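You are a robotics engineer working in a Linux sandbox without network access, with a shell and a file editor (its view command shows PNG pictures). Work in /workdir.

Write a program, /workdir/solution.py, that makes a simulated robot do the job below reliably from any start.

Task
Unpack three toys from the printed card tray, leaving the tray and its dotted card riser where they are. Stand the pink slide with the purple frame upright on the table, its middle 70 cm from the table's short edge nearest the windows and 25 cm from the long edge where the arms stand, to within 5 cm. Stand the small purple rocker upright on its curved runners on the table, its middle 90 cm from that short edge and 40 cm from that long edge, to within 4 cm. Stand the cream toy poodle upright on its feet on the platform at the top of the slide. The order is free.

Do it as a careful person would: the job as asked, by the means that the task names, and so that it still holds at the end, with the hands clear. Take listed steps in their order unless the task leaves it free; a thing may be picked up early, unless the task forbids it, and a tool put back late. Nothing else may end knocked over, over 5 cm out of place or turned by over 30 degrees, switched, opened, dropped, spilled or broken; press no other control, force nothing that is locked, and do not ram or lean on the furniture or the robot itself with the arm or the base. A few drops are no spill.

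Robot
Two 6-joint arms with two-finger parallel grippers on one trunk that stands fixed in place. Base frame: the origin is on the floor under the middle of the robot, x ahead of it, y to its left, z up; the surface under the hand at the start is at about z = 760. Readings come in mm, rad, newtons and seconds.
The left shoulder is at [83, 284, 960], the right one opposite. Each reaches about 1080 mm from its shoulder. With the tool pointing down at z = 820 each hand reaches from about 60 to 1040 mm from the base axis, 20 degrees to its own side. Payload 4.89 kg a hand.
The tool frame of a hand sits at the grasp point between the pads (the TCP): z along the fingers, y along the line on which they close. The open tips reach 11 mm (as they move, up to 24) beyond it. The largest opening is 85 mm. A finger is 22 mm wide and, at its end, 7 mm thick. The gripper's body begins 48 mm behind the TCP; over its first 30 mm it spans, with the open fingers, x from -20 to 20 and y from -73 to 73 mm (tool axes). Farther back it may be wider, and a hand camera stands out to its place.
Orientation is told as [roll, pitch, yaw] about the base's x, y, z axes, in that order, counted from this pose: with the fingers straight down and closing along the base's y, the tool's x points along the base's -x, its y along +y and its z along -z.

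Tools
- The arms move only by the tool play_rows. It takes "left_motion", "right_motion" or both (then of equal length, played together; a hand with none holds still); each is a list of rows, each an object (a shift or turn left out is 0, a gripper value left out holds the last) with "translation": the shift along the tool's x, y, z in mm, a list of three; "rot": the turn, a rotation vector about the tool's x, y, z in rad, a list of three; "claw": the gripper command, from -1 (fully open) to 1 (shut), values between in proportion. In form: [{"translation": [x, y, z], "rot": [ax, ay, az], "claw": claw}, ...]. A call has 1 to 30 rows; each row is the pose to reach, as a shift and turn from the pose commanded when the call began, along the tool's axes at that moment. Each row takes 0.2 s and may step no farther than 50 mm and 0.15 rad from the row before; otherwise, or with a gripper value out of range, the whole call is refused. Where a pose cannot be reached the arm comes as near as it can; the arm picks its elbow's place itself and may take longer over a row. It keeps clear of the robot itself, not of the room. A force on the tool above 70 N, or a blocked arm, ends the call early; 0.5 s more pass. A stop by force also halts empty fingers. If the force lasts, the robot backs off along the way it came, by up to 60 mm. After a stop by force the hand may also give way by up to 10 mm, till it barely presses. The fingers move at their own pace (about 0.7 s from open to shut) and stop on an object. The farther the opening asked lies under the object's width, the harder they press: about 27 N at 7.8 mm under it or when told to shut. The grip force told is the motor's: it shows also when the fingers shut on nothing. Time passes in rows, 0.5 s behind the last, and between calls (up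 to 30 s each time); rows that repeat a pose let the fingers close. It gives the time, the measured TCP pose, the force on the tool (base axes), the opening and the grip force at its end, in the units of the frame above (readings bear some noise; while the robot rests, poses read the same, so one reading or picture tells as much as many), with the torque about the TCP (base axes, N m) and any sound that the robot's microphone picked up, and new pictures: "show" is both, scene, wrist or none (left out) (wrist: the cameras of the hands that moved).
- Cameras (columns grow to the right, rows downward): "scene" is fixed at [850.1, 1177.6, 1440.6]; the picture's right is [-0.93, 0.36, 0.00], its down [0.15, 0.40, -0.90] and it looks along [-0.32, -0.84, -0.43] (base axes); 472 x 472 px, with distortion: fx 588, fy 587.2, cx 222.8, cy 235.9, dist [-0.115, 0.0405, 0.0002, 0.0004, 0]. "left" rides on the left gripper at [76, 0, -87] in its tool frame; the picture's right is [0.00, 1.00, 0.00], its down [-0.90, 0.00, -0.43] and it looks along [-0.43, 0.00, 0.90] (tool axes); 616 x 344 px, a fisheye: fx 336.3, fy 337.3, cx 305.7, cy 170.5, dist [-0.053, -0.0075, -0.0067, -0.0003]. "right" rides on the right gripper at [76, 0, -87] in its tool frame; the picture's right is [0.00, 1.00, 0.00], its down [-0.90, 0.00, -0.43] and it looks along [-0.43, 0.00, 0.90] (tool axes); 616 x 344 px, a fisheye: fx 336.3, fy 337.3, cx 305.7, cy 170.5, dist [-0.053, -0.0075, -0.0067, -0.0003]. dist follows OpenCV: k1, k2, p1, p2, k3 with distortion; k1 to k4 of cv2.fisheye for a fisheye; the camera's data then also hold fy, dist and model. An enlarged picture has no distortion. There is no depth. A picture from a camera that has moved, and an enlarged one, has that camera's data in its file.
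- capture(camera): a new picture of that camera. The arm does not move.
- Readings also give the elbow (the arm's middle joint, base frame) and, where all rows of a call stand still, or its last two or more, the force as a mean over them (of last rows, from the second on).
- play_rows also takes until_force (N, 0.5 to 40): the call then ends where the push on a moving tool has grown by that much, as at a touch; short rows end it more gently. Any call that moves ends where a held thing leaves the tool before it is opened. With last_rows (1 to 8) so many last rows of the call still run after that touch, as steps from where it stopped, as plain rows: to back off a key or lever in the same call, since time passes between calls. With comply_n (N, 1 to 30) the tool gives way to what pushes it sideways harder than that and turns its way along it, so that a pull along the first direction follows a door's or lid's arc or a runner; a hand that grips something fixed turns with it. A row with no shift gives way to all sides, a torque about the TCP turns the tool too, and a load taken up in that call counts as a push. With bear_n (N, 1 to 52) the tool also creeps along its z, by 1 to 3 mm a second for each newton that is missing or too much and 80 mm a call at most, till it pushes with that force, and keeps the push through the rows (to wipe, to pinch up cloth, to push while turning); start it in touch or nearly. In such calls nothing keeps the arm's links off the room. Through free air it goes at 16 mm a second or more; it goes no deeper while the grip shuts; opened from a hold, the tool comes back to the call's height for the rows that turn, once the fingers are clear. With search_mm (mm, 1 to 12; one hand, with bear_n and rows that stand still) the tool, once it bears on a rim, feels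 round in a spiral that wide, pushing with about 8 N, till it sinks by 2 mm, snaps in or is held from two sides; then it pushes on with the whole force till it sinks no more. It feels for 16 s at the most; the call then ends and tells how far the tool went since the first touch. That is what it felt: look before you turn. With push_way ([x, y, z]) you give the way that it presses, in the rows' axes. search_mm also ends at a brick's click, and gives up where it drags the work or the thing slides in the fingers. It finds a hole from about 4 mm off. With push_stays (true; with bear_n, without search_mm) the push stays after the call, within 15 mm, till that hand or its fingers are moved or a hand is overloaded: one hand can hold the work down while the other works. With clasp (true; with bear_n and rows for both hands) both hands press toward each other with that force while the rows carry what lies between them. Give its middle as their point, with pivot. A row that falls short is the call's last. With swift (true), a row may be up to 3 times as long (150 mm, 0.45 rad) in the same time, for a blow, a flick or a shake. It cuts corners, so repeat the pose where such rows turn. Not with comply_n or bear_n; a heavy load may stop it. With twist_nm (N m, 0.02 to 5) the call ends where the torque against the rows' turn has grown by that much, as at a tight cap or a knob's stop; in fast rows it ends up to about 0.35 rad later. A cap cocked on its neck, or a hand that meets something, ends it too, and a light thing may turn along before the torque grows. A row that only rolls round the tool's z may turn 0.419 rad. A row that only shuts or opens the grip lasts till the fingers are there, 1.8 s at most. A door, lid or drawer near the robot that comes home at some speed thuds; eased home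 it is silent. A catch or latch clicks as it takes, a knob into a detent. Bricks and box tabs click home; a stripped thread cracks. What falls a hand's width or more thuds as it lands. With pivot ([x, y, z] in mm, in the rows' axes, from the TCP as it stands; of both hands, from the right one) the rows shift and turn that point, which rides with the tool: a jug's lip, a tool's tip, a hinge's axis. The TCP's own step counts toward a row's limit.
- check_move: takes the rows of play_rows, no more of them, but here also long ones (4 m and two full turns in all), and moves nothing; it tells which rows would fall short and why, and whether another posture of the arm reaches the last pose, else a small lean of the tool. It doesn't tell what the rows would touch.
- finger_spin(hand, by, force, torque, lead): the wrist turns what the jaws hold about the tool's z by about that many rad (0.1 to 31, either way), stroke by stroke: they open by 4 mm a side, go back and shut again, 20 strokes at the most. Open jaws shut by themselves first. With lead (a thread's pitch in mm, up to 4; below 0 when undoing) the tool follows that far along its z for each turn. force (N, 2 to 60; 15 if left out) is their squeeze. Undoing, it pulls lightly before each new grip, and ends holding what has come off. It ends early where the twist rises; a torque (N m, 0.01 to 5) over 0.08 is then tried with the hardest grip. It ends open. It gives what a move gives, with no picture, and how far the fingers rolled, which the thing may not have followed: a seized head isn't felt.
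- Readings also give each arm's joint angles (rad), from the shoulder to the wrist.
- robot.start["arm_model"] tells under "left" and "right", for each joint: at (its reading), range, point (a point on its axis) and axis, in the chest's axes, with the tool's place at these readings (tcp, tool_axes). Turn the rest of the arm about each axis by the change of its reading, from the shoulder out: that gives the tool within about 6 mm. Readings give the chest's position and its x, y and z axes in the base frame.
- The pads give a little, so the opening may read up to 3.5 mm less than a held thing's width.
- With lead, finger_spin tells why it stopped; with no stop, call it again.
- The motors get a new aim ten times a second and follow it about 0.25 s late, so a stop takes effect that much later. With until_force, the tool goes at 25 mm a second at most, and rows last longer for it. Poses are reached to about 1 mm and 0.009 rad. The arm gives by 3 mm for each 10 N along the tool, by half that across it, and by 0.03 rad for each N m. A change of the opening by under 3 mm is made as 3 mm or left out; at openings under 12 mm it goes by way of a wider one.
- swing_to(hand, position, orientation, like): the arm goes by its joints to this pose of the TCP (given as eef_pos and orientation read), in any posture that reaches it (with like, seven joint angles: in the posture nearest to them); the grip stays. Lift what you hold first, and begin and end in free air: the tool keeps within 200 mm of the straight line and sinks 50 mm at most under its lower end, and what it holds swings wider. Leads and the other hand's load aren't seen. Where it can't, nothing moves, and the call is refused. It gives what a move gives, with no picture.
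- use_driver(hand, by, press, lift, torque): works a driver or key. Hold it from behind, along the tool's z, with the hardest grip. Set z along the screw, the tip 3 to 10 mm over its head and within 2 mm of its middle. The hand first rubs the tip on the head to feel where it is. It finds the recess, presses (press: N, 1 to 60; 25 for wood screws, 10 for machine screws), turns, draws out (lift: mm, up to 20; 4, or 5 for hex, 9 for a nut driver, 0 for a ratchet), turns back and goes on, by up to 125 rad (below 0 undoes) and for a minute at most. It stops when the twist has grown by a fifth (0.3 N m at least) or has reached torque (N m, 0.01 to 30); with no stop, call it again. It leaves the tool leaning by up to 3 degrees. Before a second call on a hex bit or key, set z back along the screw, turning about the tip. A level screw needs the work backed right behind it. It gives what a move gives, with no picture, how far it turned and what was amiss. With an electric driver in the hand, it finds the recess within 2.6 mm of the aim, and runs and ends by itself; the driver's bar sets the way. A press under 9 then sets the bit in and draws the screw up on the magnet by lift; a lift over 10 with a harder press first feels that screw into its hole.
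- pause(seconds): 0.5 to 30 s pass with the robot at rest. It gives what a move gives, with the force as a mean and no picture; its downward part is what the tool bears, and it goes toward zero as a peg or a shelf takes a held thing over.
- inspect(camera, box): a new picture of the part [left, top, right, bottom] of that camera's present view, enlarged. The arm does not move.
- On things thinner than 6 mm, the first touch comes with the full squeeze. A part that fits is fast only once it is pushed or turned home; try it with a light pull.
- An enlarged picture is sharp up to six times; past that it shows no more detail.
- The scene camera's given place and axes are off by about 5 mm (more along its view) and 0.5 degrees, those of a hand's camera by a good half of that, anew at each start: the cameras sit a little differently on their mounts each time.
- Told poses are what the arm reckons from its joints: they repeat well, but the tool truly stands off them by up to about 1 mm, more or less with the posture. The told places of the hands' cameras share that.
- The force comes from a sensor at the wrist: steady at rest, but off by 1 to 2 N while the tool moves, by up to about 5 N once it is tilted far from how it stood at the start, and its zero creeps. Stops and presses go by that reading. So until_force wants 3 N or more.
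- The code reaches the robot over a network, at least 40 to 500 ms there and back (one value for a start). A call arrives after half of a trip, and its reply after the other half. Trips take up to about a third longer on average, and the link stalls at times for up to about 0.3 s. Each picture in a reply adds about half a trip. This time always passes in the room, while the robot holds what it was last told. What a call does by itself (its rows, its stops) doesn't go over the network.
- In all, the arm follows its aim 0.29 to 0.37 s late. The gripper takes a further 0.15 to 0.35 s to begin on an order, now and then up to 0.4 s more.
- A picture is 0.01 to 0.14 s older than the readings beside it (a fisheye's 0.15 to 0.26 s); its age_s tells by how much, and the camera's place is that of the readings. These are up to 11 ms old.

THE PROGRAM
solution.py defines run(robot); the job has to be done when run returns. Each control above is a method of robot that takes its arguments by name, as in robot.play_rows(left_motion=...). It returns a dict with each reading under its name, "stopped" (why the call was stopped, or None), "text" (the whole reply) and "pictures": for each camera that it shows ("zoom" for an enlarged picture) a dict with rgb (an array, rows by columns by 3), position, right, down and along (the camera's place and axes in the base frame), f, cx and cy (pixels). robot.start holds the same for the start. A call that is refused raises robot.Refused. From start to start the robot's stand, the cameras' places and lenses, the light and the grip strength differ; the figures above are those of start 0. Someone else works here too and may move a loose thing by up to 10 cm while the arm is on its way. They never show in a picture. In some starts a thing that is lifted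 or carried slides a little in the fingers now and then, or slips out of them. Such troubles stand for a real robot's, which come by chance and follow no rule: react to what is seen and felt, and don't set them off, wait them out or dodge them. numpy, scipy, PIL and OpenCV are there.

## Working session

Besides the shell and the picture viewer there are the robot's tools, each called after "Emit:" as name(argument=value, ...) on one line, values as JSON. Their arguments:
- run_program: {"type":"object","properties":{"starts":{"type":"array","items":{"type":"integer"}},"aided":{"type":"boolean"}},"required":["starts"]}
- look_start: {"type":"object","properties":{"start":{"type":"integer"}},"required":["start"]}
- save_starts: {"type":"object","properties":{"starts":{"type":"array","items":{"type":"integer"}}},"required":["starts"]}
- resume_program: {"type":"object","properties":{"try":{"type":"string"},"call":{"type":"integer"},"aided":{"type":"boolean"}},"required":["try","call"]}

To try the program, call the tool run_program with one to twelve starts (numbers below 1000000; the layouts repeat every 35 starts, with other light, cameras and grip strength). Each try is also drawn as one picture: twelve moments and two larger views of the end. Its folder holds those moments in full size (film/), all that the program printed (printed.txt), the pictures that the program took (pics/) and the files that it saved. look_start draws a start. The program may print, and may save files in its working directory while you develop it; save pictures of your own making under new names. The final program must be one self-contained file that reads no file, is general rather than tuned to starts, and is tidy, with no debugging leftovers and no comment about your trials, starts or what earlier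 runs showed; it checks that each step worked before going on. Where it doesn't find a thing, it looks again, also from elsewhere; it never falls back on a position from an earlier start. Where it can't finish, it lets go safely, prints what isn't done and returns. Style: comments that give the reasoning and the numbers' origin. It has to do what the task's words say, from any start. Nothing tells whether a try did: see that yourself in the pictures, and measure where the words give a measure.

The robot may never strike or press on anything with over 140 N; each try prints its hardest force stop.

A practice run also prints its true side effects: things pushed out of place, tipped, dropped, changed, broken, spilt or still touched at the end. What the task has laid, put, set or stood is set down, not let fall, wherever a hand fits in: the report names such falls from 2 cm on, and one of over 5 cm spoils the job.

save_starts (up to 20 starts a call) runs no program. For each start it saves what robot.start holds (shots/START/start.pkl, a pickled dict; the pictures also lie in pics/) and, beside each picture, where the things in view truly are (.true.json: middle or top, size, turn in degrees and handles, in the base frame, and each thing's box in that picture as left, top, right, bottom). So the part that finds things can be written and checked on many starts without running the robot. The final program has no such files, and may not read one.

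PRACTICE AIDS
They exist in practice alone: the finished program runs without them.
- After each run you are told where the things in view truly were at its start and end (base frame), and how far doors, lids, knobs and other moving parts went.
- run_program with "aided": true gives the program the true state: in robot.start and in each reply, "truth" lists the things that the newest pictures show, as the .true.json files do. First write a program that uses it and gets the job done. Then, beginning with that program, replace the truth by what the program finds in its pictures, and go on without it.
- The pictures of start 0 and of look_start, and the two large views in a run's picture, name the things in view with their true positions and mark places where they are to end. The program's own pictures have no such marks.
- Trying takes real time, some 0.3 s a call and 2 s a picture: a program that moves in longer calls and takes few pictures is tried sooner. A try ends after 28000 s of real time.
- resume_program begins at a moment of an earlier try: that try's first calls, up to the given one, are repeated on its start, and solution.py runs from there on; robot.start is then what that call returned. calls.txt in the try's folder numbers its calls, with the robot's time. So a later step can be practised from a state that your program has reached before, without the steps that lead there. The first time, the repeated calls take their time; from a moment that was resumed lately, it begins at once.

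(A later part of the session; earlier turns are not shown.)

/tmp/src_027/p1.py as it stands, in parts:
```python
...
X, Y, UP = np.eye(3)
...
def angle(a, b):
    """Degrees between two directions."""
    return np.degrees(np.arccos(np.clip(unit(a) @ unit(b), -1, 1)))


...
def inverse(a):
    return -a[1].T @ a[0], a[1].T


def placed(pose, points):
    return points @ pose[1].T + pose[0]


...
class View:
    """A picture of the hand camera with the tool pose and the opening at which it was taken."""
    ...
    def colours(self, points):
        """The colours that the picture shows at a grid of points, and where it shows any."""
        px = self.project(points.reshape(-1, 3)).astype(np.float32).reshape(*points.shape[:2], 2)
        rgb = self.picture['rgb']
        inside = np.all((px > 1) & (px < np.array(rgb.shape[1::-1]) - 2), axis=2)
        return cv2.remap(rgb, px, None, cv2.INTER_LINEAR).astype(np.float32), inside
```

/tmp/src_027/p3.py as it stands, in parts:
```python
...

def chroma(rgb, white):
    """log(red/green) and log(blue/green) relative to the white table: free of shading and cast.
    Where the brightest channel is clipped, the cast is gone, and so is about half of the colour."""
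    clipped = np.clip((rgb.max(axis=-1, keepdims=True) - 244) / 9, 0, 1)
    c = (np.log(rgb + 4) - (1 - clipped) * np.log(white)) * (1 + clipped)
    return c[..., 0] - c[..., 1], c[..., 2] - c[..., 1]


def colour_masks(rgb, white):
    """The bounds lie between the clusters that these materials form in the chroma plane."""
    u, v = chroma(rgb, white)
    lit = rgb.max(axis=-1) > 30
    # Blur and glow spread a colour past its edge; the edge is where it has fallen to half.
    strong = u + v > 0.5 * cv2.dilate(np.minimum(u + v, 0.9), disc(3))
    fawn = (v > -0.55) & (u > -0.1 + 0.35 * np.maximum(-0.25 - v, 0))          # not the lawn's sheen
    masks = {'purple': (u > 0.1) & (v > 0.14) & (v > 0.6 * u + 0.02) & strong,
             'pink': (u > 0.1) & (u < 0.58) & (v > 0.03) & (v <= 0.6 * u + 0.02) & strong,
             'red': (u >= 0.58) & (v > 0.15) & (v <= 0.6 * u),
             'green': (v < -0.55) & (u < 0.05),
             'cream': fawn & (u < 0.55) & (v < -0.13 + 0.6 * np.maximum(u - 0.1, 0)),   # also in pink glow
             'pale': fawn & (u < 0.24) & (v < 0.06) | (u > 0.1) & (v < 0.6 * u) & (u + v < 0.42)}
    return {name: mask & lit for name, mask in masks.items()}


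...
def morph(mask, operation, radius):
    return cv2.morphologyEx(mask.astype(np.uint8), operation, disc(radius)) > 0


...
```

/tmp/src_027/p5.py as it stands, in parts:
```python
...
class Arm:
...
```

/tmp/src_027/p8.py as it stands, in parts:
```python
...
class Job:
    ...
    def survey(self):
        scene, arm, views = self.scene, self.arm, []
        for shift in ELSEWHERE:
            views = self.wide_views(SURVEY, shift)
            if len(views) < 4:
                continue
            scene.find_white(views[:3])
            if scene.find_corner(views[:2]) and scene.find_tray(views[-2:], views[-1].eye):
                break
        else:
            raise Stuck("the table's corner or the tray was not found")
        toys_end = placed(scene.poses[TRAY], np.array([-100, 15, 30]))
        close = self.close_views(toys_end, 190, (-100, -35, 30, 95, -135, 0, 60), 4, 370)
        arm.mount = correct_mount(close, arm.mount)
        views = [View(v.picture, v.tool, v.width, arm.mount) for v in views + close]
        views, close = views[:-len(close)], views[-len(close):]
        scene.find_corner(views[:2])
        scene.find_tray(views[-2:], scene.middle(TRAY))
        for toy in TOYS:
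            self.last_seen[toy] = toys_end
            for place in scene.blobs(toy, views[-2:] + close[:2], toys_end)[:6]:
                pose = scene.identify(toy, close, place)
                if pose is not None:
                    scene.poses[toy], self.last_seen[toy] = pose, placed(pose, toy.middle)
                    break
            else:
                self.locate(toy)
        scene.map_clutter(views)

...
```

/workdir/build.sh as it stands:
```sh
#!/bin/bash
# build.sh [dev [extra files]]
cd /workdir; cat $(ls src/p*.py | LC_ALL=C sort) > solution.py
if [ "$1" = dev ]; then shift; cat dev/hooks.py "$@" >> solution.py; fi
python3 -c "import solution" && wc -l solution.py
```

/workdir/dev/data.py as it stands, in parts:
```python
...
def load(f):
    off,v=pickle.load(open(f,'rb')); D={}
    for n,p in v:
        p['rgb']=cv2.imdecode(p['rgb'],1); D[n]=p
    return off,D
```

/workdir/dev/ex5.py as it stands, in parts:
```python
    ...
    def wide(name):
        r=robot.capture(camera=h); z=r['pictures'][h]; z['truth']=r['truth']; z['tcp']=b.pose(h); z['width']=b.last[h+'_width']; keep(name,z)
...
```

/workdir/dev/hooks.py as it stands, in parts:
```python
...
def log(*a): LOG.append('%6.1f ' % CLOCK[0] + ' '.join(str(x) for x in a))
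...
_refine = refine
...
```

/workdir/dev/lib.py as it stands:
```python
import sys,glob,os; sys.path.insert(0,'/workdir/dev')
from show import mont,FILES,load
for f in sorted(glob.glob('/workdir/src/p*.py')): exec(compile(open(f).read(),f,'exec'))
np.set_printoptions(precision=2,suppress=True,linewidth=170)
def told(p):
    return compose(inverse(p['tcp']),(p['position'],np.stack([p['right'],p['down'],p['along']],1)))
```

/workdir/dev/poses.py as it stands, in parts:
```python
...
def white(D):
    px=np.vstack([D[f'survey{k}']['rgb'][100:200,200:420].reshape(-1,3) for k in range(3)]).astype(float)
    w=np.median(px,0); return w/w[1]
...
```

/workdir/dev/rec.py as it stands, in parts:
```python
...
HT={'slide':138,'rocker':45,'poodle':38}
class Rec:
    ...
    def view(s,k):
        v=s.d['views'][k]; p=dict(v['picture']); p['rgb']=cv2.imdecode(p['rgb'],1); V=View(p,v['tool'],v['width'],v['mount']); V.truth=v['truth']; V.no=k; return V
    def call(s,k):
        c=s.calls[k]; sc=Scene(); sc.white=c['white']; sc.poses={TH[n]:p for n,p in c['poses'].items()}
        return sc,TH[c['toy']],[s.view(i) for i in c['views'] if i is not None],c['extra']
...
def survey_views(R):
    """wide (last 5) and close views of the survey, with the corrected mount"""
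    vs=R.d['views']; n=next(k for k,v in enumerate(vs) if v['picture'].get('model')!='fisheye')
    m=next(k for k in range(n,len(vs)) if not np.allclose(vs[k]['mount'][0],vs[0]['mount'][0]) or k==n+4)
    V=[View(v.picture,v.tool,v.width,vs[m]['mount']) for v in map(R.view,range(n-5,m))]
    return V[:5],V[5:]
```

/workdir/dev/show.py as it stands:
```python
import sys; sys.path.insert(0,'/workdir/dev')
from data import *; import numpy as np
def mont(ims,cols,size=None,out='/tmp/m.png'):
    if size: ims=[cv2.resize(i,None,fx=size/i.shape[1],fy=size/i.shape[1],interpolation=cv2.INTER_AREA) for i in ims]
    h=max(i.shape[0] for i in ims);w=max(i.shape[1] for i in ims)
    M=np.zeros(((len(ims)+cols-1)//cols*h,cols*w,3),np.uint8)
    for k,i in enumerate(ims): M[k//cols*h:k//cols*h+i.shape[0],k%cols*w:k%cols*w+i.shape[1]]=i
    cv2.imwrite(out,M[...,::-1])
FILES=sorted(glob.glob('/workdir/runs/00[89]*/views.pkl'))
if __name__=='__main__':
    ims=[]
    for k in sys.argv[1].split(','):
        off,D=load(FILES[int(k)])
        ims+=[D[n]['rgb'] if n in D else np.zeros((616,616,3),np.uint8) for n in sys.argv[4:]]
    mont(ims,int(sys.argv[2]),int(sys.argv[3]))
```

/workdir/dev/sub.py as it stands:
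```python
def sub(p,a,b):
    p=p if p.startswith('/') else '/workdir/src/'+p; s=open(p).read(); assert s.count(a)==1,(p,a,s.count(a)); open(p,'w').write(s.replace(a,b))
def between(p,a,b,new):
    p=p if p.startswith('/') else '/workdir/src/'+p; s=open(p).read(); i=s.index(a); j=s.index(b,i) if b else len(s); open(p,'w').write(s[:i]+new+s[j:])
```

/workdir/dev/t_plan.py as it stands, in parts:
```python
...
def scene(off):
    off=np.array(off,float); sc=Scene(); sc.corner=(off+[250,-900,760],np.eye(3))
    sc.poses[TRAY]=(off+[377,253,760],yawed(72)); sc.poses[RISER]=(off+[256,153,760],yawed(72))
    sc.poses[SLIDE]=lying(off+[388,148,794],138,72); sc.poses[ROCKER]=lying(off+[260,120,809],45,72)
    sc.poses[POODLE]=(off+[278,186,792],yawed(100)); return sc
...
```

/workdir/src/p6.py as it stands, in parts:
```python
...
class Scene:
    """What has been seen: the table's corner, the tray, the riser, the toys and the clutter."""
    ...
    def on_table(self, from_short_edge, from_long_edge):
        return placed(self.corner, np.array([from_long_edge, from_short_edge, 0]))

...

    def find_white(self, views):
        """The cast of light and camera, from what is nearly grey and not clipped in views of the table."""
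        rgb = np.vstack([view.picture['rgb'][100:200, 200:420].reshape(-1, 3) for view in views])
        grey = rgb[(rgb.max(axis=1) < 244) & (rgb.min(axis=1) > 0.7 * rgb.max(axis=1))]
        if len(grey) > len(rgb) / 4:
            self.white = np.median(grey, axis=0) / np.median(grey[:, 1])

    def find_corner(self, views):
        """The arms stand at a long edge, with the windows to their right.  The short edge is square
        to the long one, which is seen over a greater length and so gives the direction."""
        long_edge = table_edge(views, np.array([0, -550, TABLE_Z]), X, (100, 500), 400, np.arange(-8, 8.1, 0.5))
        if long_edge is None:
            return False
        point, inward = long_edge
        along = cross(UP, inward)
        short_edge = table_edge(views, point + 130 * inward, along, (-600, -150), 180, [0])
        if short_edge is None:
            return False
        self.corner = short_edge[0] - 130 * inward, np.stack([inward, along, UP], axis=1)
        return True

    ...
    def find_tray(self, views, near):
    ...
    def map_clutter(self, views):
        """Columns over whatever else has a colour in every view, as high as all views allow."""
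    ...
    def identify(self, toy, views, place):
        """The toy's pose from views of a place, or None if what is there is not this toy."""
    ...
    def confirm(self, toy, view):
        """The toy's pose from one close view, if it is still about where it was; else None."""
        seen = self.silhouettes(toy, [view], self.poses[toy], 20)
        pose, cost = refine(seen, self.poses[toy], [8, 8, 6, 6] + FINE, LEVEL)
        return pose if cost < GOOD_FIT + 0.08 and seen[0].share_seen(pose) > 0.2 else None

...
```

```bash
cd /workdir/dev && sed -i "s|glob.glob('/workdir/src/p\*.py')|glob.glob(os.environ.get('SRC','/workdir/src')+'/p*.py')|" lib.py && python3 - <<'E'
from sub import *
between('p3.py','def chroma','def colour_masks','''def chroma(rgb, white):
    """log(red/green) and log(blue/green) relative to the white table: free of shading and cast.
    A clipped channel counts as no weaker than the others; about half of the colour is lost there."""
    clipped = np.clip((rgb - 244) / 9, 0, 1)
    c = np.log((rgb + 4) / white)
    c = (c + clipped * (c.max(axis=-1, keepdims=True) - c)) * (1 + clipped.max(axis=-1, keepdims=True))
    return c[..., 0] - c[..., 1], c[..., 2] - c[..., 1]


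''')
between('p6.py','    def find_white','    def find_corner','''    def find_white(self, views):
        """The cast of light and camera, from the table's bare end where it is not clipped nor behind a finger."""
        grid = np.array([[self.on_table(a, b) for a in range(30, 850, 8)] for b in range(30, 450, 8)])
        rgb = np.vstack([rgb[inside] for rgb, inside in (view.colours(grid) for view in views)])
        grey = rgb[(rgb.min(axis=1) > 80) & (rgb.max(axis=1) < 244)]
        if len(grey) > len(rgb) / 20:
            self.white = np.median(grey / grey[:, 1:2], axis=0)

''')
sub('p8.py','''            if len(views) < 4:
                continue
            scene.find_white(views[:3])
            if scene.find_corner(views[:2]) and scene.find_tray(views[-2:], views[-1].eye):
                break
''','''            if len(views) < 4 or not scene.find_corner(views[:2]):
                continue
            scene.find_white(views)
            if scene.find_tray(views[-2:], views[-1].eye):
                break
''')
E
cat > t_reg2.py <<'E'
# t_reg2.py NAME part : replay survey + identify + confirm of the unaided runs with the white recomputed ; cmp A B
from rec import *
import sys,os
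if sys.argv[1]=='cmp':
    A,B=[{k:v for f in glob.glob(f'/tmp/r2_{n}_*.pkl') for k,v in pickle.load(open(f,'rb')).items()} for n in sys.argv[2:4]]
    for n,D in (('A',A),('B',B)):
        D={k:v for k,v in D.items() if k in A and k in B}
        print(n,len(D),{(kd,t):'%d/%d c%.3f'%(sum(v[0] is not None for v in L),len(L),np.mean([v[1] for v in L if v[0] is not None])) for kd in ('identify','confirm') for t in HT for L in [[v for k,v in D.items() if k[2:]==(t,kd)]]})
    for k in sorted(A):
        a,b=A[k],B.get(k)
        if b is None: continue
        if k[3]=='survey':
            if a[0]!=b[0] or abs(a[1]-b[1])>0.25*a[1] or a[2]!=b[2] or b[2]: print(k[0],a,b)
        elif (a[0] is None)!=(b[0] is None) or a[0] is not None and (np.linalg.norm(a[0]-b[0])>3 or angle(a[2],b[2])>20):
            print(k,*['None c%.2f'%x[1] if x[0] is None else '%s c%.2f'%(x[0].round().astype(int),x[1]) for x in (a,b)])
    sys.exit()
COST=[0]; _settled=Scene.settled; _refine=refine
def settled(s,*a): r=_settled(s,*a); FITS.append(r[1]); return r
Scene.settled=settled
def refine(*a,**k): r=_refine(*a,**k); COST[0]=r[1]; return r
runs=[d.split('/')[-2] for d in sorted(glob.glob('/workdir/runs/02[2-9]*/rec.pkl')+glob.glob('/workdir/runs/03*/rec.pkl'))]
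if len(sys.argv)>3: runs=[r for r in runs if any(a in r for a in sys.argv[3:])]
out={}; n=0
for i,run in enumerate(runs):
    R=Rec(run); wide,close=survey_views(R); S=Scene(); S.find_corner(wide[:2])
    S.find_white(wide if 'grid' in Scene.find_white.__code__.co_varnames else wide[:3])
    if i%2==int(sys.argv[2]):
        ok=S.find_tray(wide[-2:],wide[-1].eye)
        S.poses=next(R.call(k)[0].poses for k in range(len(R.calls)) if None not in R.calls[k]['views'] and len(R.calls[k]['poses'])>=4)
        S.map_clutter(wide); loc=placed(inverse(S.corner),S.clutter[:,:3])
        out[run,0,'','survey']=(ok,len(S.clutter),int(np.sum((loc[:,0]<470)&(loc[:,1]>590)&(loc[:,1]<1000))))
    for k,c in enumerate(R.calls[:170 if '411' in run else 80]):
        if c['kind']=='in_hand' or '411' in run and 45<k<130 and c['toy']=='rocker': continue
        n+=1
        if n%2!=int(sys.argv[2]): continue
        sc,toy,V,ex=R.call(k); sc.white=S.white; FITS=[]
        if None in c['views']: V=close
        if not V: continue
        p=sc.identify(toy,V,ex[0]) if c['kind']=='identify' else sc.confirm(toy,V[0])
        out[run,k,toy.name,c['kind']]=(None if p is None else placed(p,UP*HT[toy.name]/2),min(FITS+[9]) if c['kind']=='identify' else COST[0],None if p is None else p[1][2])
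pickle.dump(out,open(f'/tmp/r2_{sys.argv[1]}_{sys.argv[2]}.pkl','wb'))
E
cat > reg2.sh <<'E'
#!/bin/bash
# reg2.sh NAME BASE [run filters]
cd /workdir/dev; export OMP_NUM_THREADS=1 OPENBLAS_NUM_THREADS=1; n=$1; b=$2; shift; shift; python3 t_reg2.py $n 0 "$@" & python3 t_reg2.py $n 1 "$@"; wait; python3 t_reg2.py cmp $b $n
E
chmod +x reg2.sh
(time SRC=/tmp/src_027 ./reg2.sh old old | head -5; time ./reg2.sh w1 old) 2>&1 | cut -c1-260
```

```text
Still running in the background as job /tmp/bash_jobs.1000/35720718efe2 (pid 11873).
```

```bash
cat /tmp/bash_jobs.1000/35720718efe2/stdout /tmp/bash_jobs.1000/35720718efe2/stderr
```

```text
A 805 {('identify', 'slide'): '168/168 c0.194', ('identify', 'rocker'): '196/196 c0.112', ('identify', 'poodle'): '149/198 c0.170', ('confirm', 'slide'): '83/84 c0.000', ('confirm', 'rocker'): '84/87 c0.000', ('confirm', 'poodle'): '36/36 c0.000'}
B 805 {('identify', 'slide'): '168/168 c0.194', ('identify', 'rocker'): '196/196 c0.112', ('identify', 'poodle'): '149/198 c0.170', ('confirm', 'slide'): '83/84 c0.000', ('confirm', 'rocker'): '84/87 c0.000', ('confirm', 'poodle'): '36/36 c0.000'}
024_start311 (True, 3036, 3) (True, 3036, 3)
025_start311 (True, 2983, 3) (True, 2983, 3)
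028_start411 (True, 25987, 4588) (True, 25987, 4588)

real	5m57.742s
user	11m24.294s
sys	0m12.419s
A 805 {('identify', 'slide'): '168/168 c0.194', ('identify', 'rocker'): '196/196 c0.112', ('identify', 'poodle'): '149/198 c0.170', ('confirm', 'slide'): '83/84 c0.000', ('confirm', 'rocker'): '84/87 c0.000', ('confirm', 'poodle'): '36/36 c0.000'}
B 805 {('identify', 'slide'): '168/168 c0.194', ('identify', 'rocker'): '196/196 c0.112', ('identify', 'poodle'): '151/198 c0.154', ('confirm', 'slide'): '83/84 c0.000', ('confirm', 'rocker'): '84/87 c0.000', ('confirm', 'poodle'): '36/36 c0.000'}
('023_start302', 4, 'slide', 'confirm') [493 150 794] c0.00 [489 150 794] c0.00
('023_start302', 33, 'slide', 'confirm') [ 602 -205  829] c0.00 [ 599 -201  829] c0.00
('023_start302', 39, 'slide', 'confirm') [ 603 -205  829] c0.00 [ 600 -201  829] c0.00
024_start310 (True, 2522, 0) (True, 3226, 0)
024_start311 (True, 3036, 3) (True, 2578, 0)
025_start311 (True, 2983, 3) (True, 2541, 0)
('026_start326', 13, 'slide', 'identify') [ 460 -293  829] c0.33 [ 456 -292  829] c0.33
('026_start326', 42, 'slide', 'identify') [ 494 -252  829] c0.36 [ 498 -252  829] c0.32
('026_start329', 17, 'slide', 'identify') [ 542 -201  829] c0.22 [ 543 -198  829] c0.22
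028_start411 (True, 25987, 4588) (True, 1193, 0)
('028_start411', 110, 'poodle', 'identify') None c0.64 [ 639 -245  866] c0.14
('028_start411', 132, 'poodle', 'identify') None c0.66 [ 639 -245  866] c0.15
('028_start411', 151, 'poodle', 'identify') None c0.80 [ 639 -245  866] c0.14
('028_start411', 155, 'poodle', 'identify') [672 441 776] c0.45 None c9.00

real	4m53.393s
user	9m12.376s
sys	0m8.994s
```

```bash
cd /workdir/dev; cat > t_margin.py <<'E'
from lib import *
import pickle
rows=[]
for d in glob.glob('/workdir/shots/*'):
    s=pickle.load(open(d+'/start.pkl','rb')); n=int(os.path.basename(d))
    import json
    T=json.load(open(d+'/pics/000_right.true.json')); T=T if isinstance(T,list) else T.get('things') or list(T.values())[0]
    class Rb: start=s
    arm=Arm(Rb,'right'); v=View(s['pictures']['right'],arm.pose,85,arm.mount)
    c=[t for f in ('right','scene','left') for t in (lambda T:T if isinstance(T,list) else next(x for x in T.values() if isinstance(x,list)))(json.load(open(d+f'/pics/000_{f}.true.json'))) if 'centre' in t['name'] ]
    if not c: continue
    ctr=np.array(c[0].get('top') or c[0].get('centre') or c[0].get('middle'))
    sc=Scene(); sc.corner=(ctr+[-430,-1010,0],np.eye(3)); sc.find_white([v])
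    grid=np.array([[sc.on_table(a,b) for a in range(590,850,6)] for b in range(60,470,6)])
    rgb,ins=v.colours(grid); rgb=cv2.GaussianBlur(rgb,(0,0),.6); m=ins&(rgb.max(2)>0.6*np.median(rgb[ins]))
    m=morph(m,cv2.MORPH_ERODE,2)
    if m.sum()<200: continue
    u,w=chroma(rgb,sc.white); h=np.hypot(u,w)[m]
    rows.append((np.percentile(h,97),n,sc.white[::2],m.sum()))
print(len(rows))
for r in sorted(rows,key=lambda r:-r[0])[:10]: print('%.3f'%r[0],*r[1:])
print(np.median([r[0] for r in rows]))
E
python3 t_margin.py; cd ..; ./build.sh dev
```

```text
175
0.251 566 [1. 1.] 2083
0.204 29 [1. 1.] 2628
0.135 585 [1. 1.] 2572
0.068 233 [1.08 0.96] 2394
0.056 557 [1.07 0.97] 2104
0.051 564 [1.05 0.92] 2295
0.045 20 [1.02 0.97] 2068
0.045 218 [0.99 0.98] 2739
0.041 17 [1.05 0.96] 2365
0.040 26 [1.13 0.92] 2778
0.015647703781723976
1684 solution.py
```

```bash
cd /workdir/dev && python3 - <<'E'
from sub import *
between('p6.py','    def find_white','    def find_corner','''    def find_white(self, views):
        """The cast of light and camera, from the table's bare end: from what is not clipped, and in any
        case from the dimmest tenth, which is clipped least.  What is darker than 80 is a finger."""
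        grid = np.array([[self.on_table(a, b) for a in range(30, 850, 8)] for b in range(30, 450, 8)])
        rgb = np.vstack([rgb[inside & (rgb.min(axis=2) > 80)] for rgb, inside in (v.colours(grid) for v in views)])
        grey = rgb[(rgb.max(axis=1) < 244) | (rgb.sum(axis=1) <= np.percentile(rgb.sum(axis=1), 10))]
        self.white = np.median(grey / grey[:, 1:2], axis=0)

''')
E
python3 t_margin.py; python3 - <<'E'
import sys; sys.path.insert(0,'/workdir/dev')
from rec import *
for run in ('022_start101','023_start302','024_start307','025_start314','028_start411','023_start301'):
    wide,close=survey_views(Rec(run)); S=Scene(); S.find_corner(wide[:2]); S.find_white(wide); print(run,S.white)
E
```

```text
175
0.068 233 [1.08 0.96] 2394
0.061 29 [1.1  0.95] 2628
0.056 557 [1.07 0.97] 2104
0.054 566 [1.1  0.92] 2083
0.051 564 [1.05 0.92] 2295
0.045 20 [1.02 0.97] 2068
0.045 218 [0.99 0.98] 2739
0.041 17 [1.05 0.96] 2365
0.040 26 [1.13 0.92] 2778
0.039 549 [1.04 0.95] 2004
0.015647704
022_start101 [1. 1. 1.]
023_start302 [1.06 1.   0.93]
024_start307 [1.06 1.   0.96]
025_start314 [1.05 1.   0.97]
028_start411 [1.15 1.   0.93]
023_start301 [0.97 1.   1.03]
```

```bash
cd /workdir/dev && python3 - <<'E'
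from sub import *
between('p6.py','    def find_white','    def find_corner','''    def find_white(self, views):
        """The cast of light and camera, from the table's bare end: from what is not clipped, and in any
        case from the dimmest tenth, which is clipped least."""
        grid = np.array([[self.on_table(a, b) for a in range(30, 850, 8)] for b in range(30, 450, 8)])
        rgb = np.vstack([rgb[inside] for rgb, inside in (view.colours(grid) for view in views)])
        rgb = rgb[rgb.min(axis=1) > 0.4 * np.median(rgb)]          # not the black fingers
        grey = rgb[(rgb.max(axis=1) < 244) | (rgb.sum(axis=1) <= np.percentile(rgb.sum(axis=1), 10))]
        self.white = np.median(grey / grey[:, 1:2], axis=0)

''')
E
python3 t_margin.py | head -4; python3 - <<'E'
import sys; sys.path.insert(0,'/workdir/dev')
from rec import *
for run in ('022_start101','023_start302','024_start307','025_start314','028_start411','023_start301'):
    wide,close=survey_views(Rec(run)); S=Scene(); S.find_corner(wide[:2]); S.find_white(wide); print(run,S.white)
E
cd ..; ./build.sh dev
```

```text
175
0.069 233 [1.08 0.96] 2394
0.061 29 [1.1  0.95] 2628
0.056 557 [1.07 0.97] 2104
022_start101 [1. 1. 1.]
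023_start302 [1.06 1.   0.93]
024_start307 [1.05 1.   0.96]
025_start314 [1.05 1.   0.97]
028_start411 [1.15 1.   0.93]
023_start301 [0.97 1.   1.03]
1685 solution.py
```

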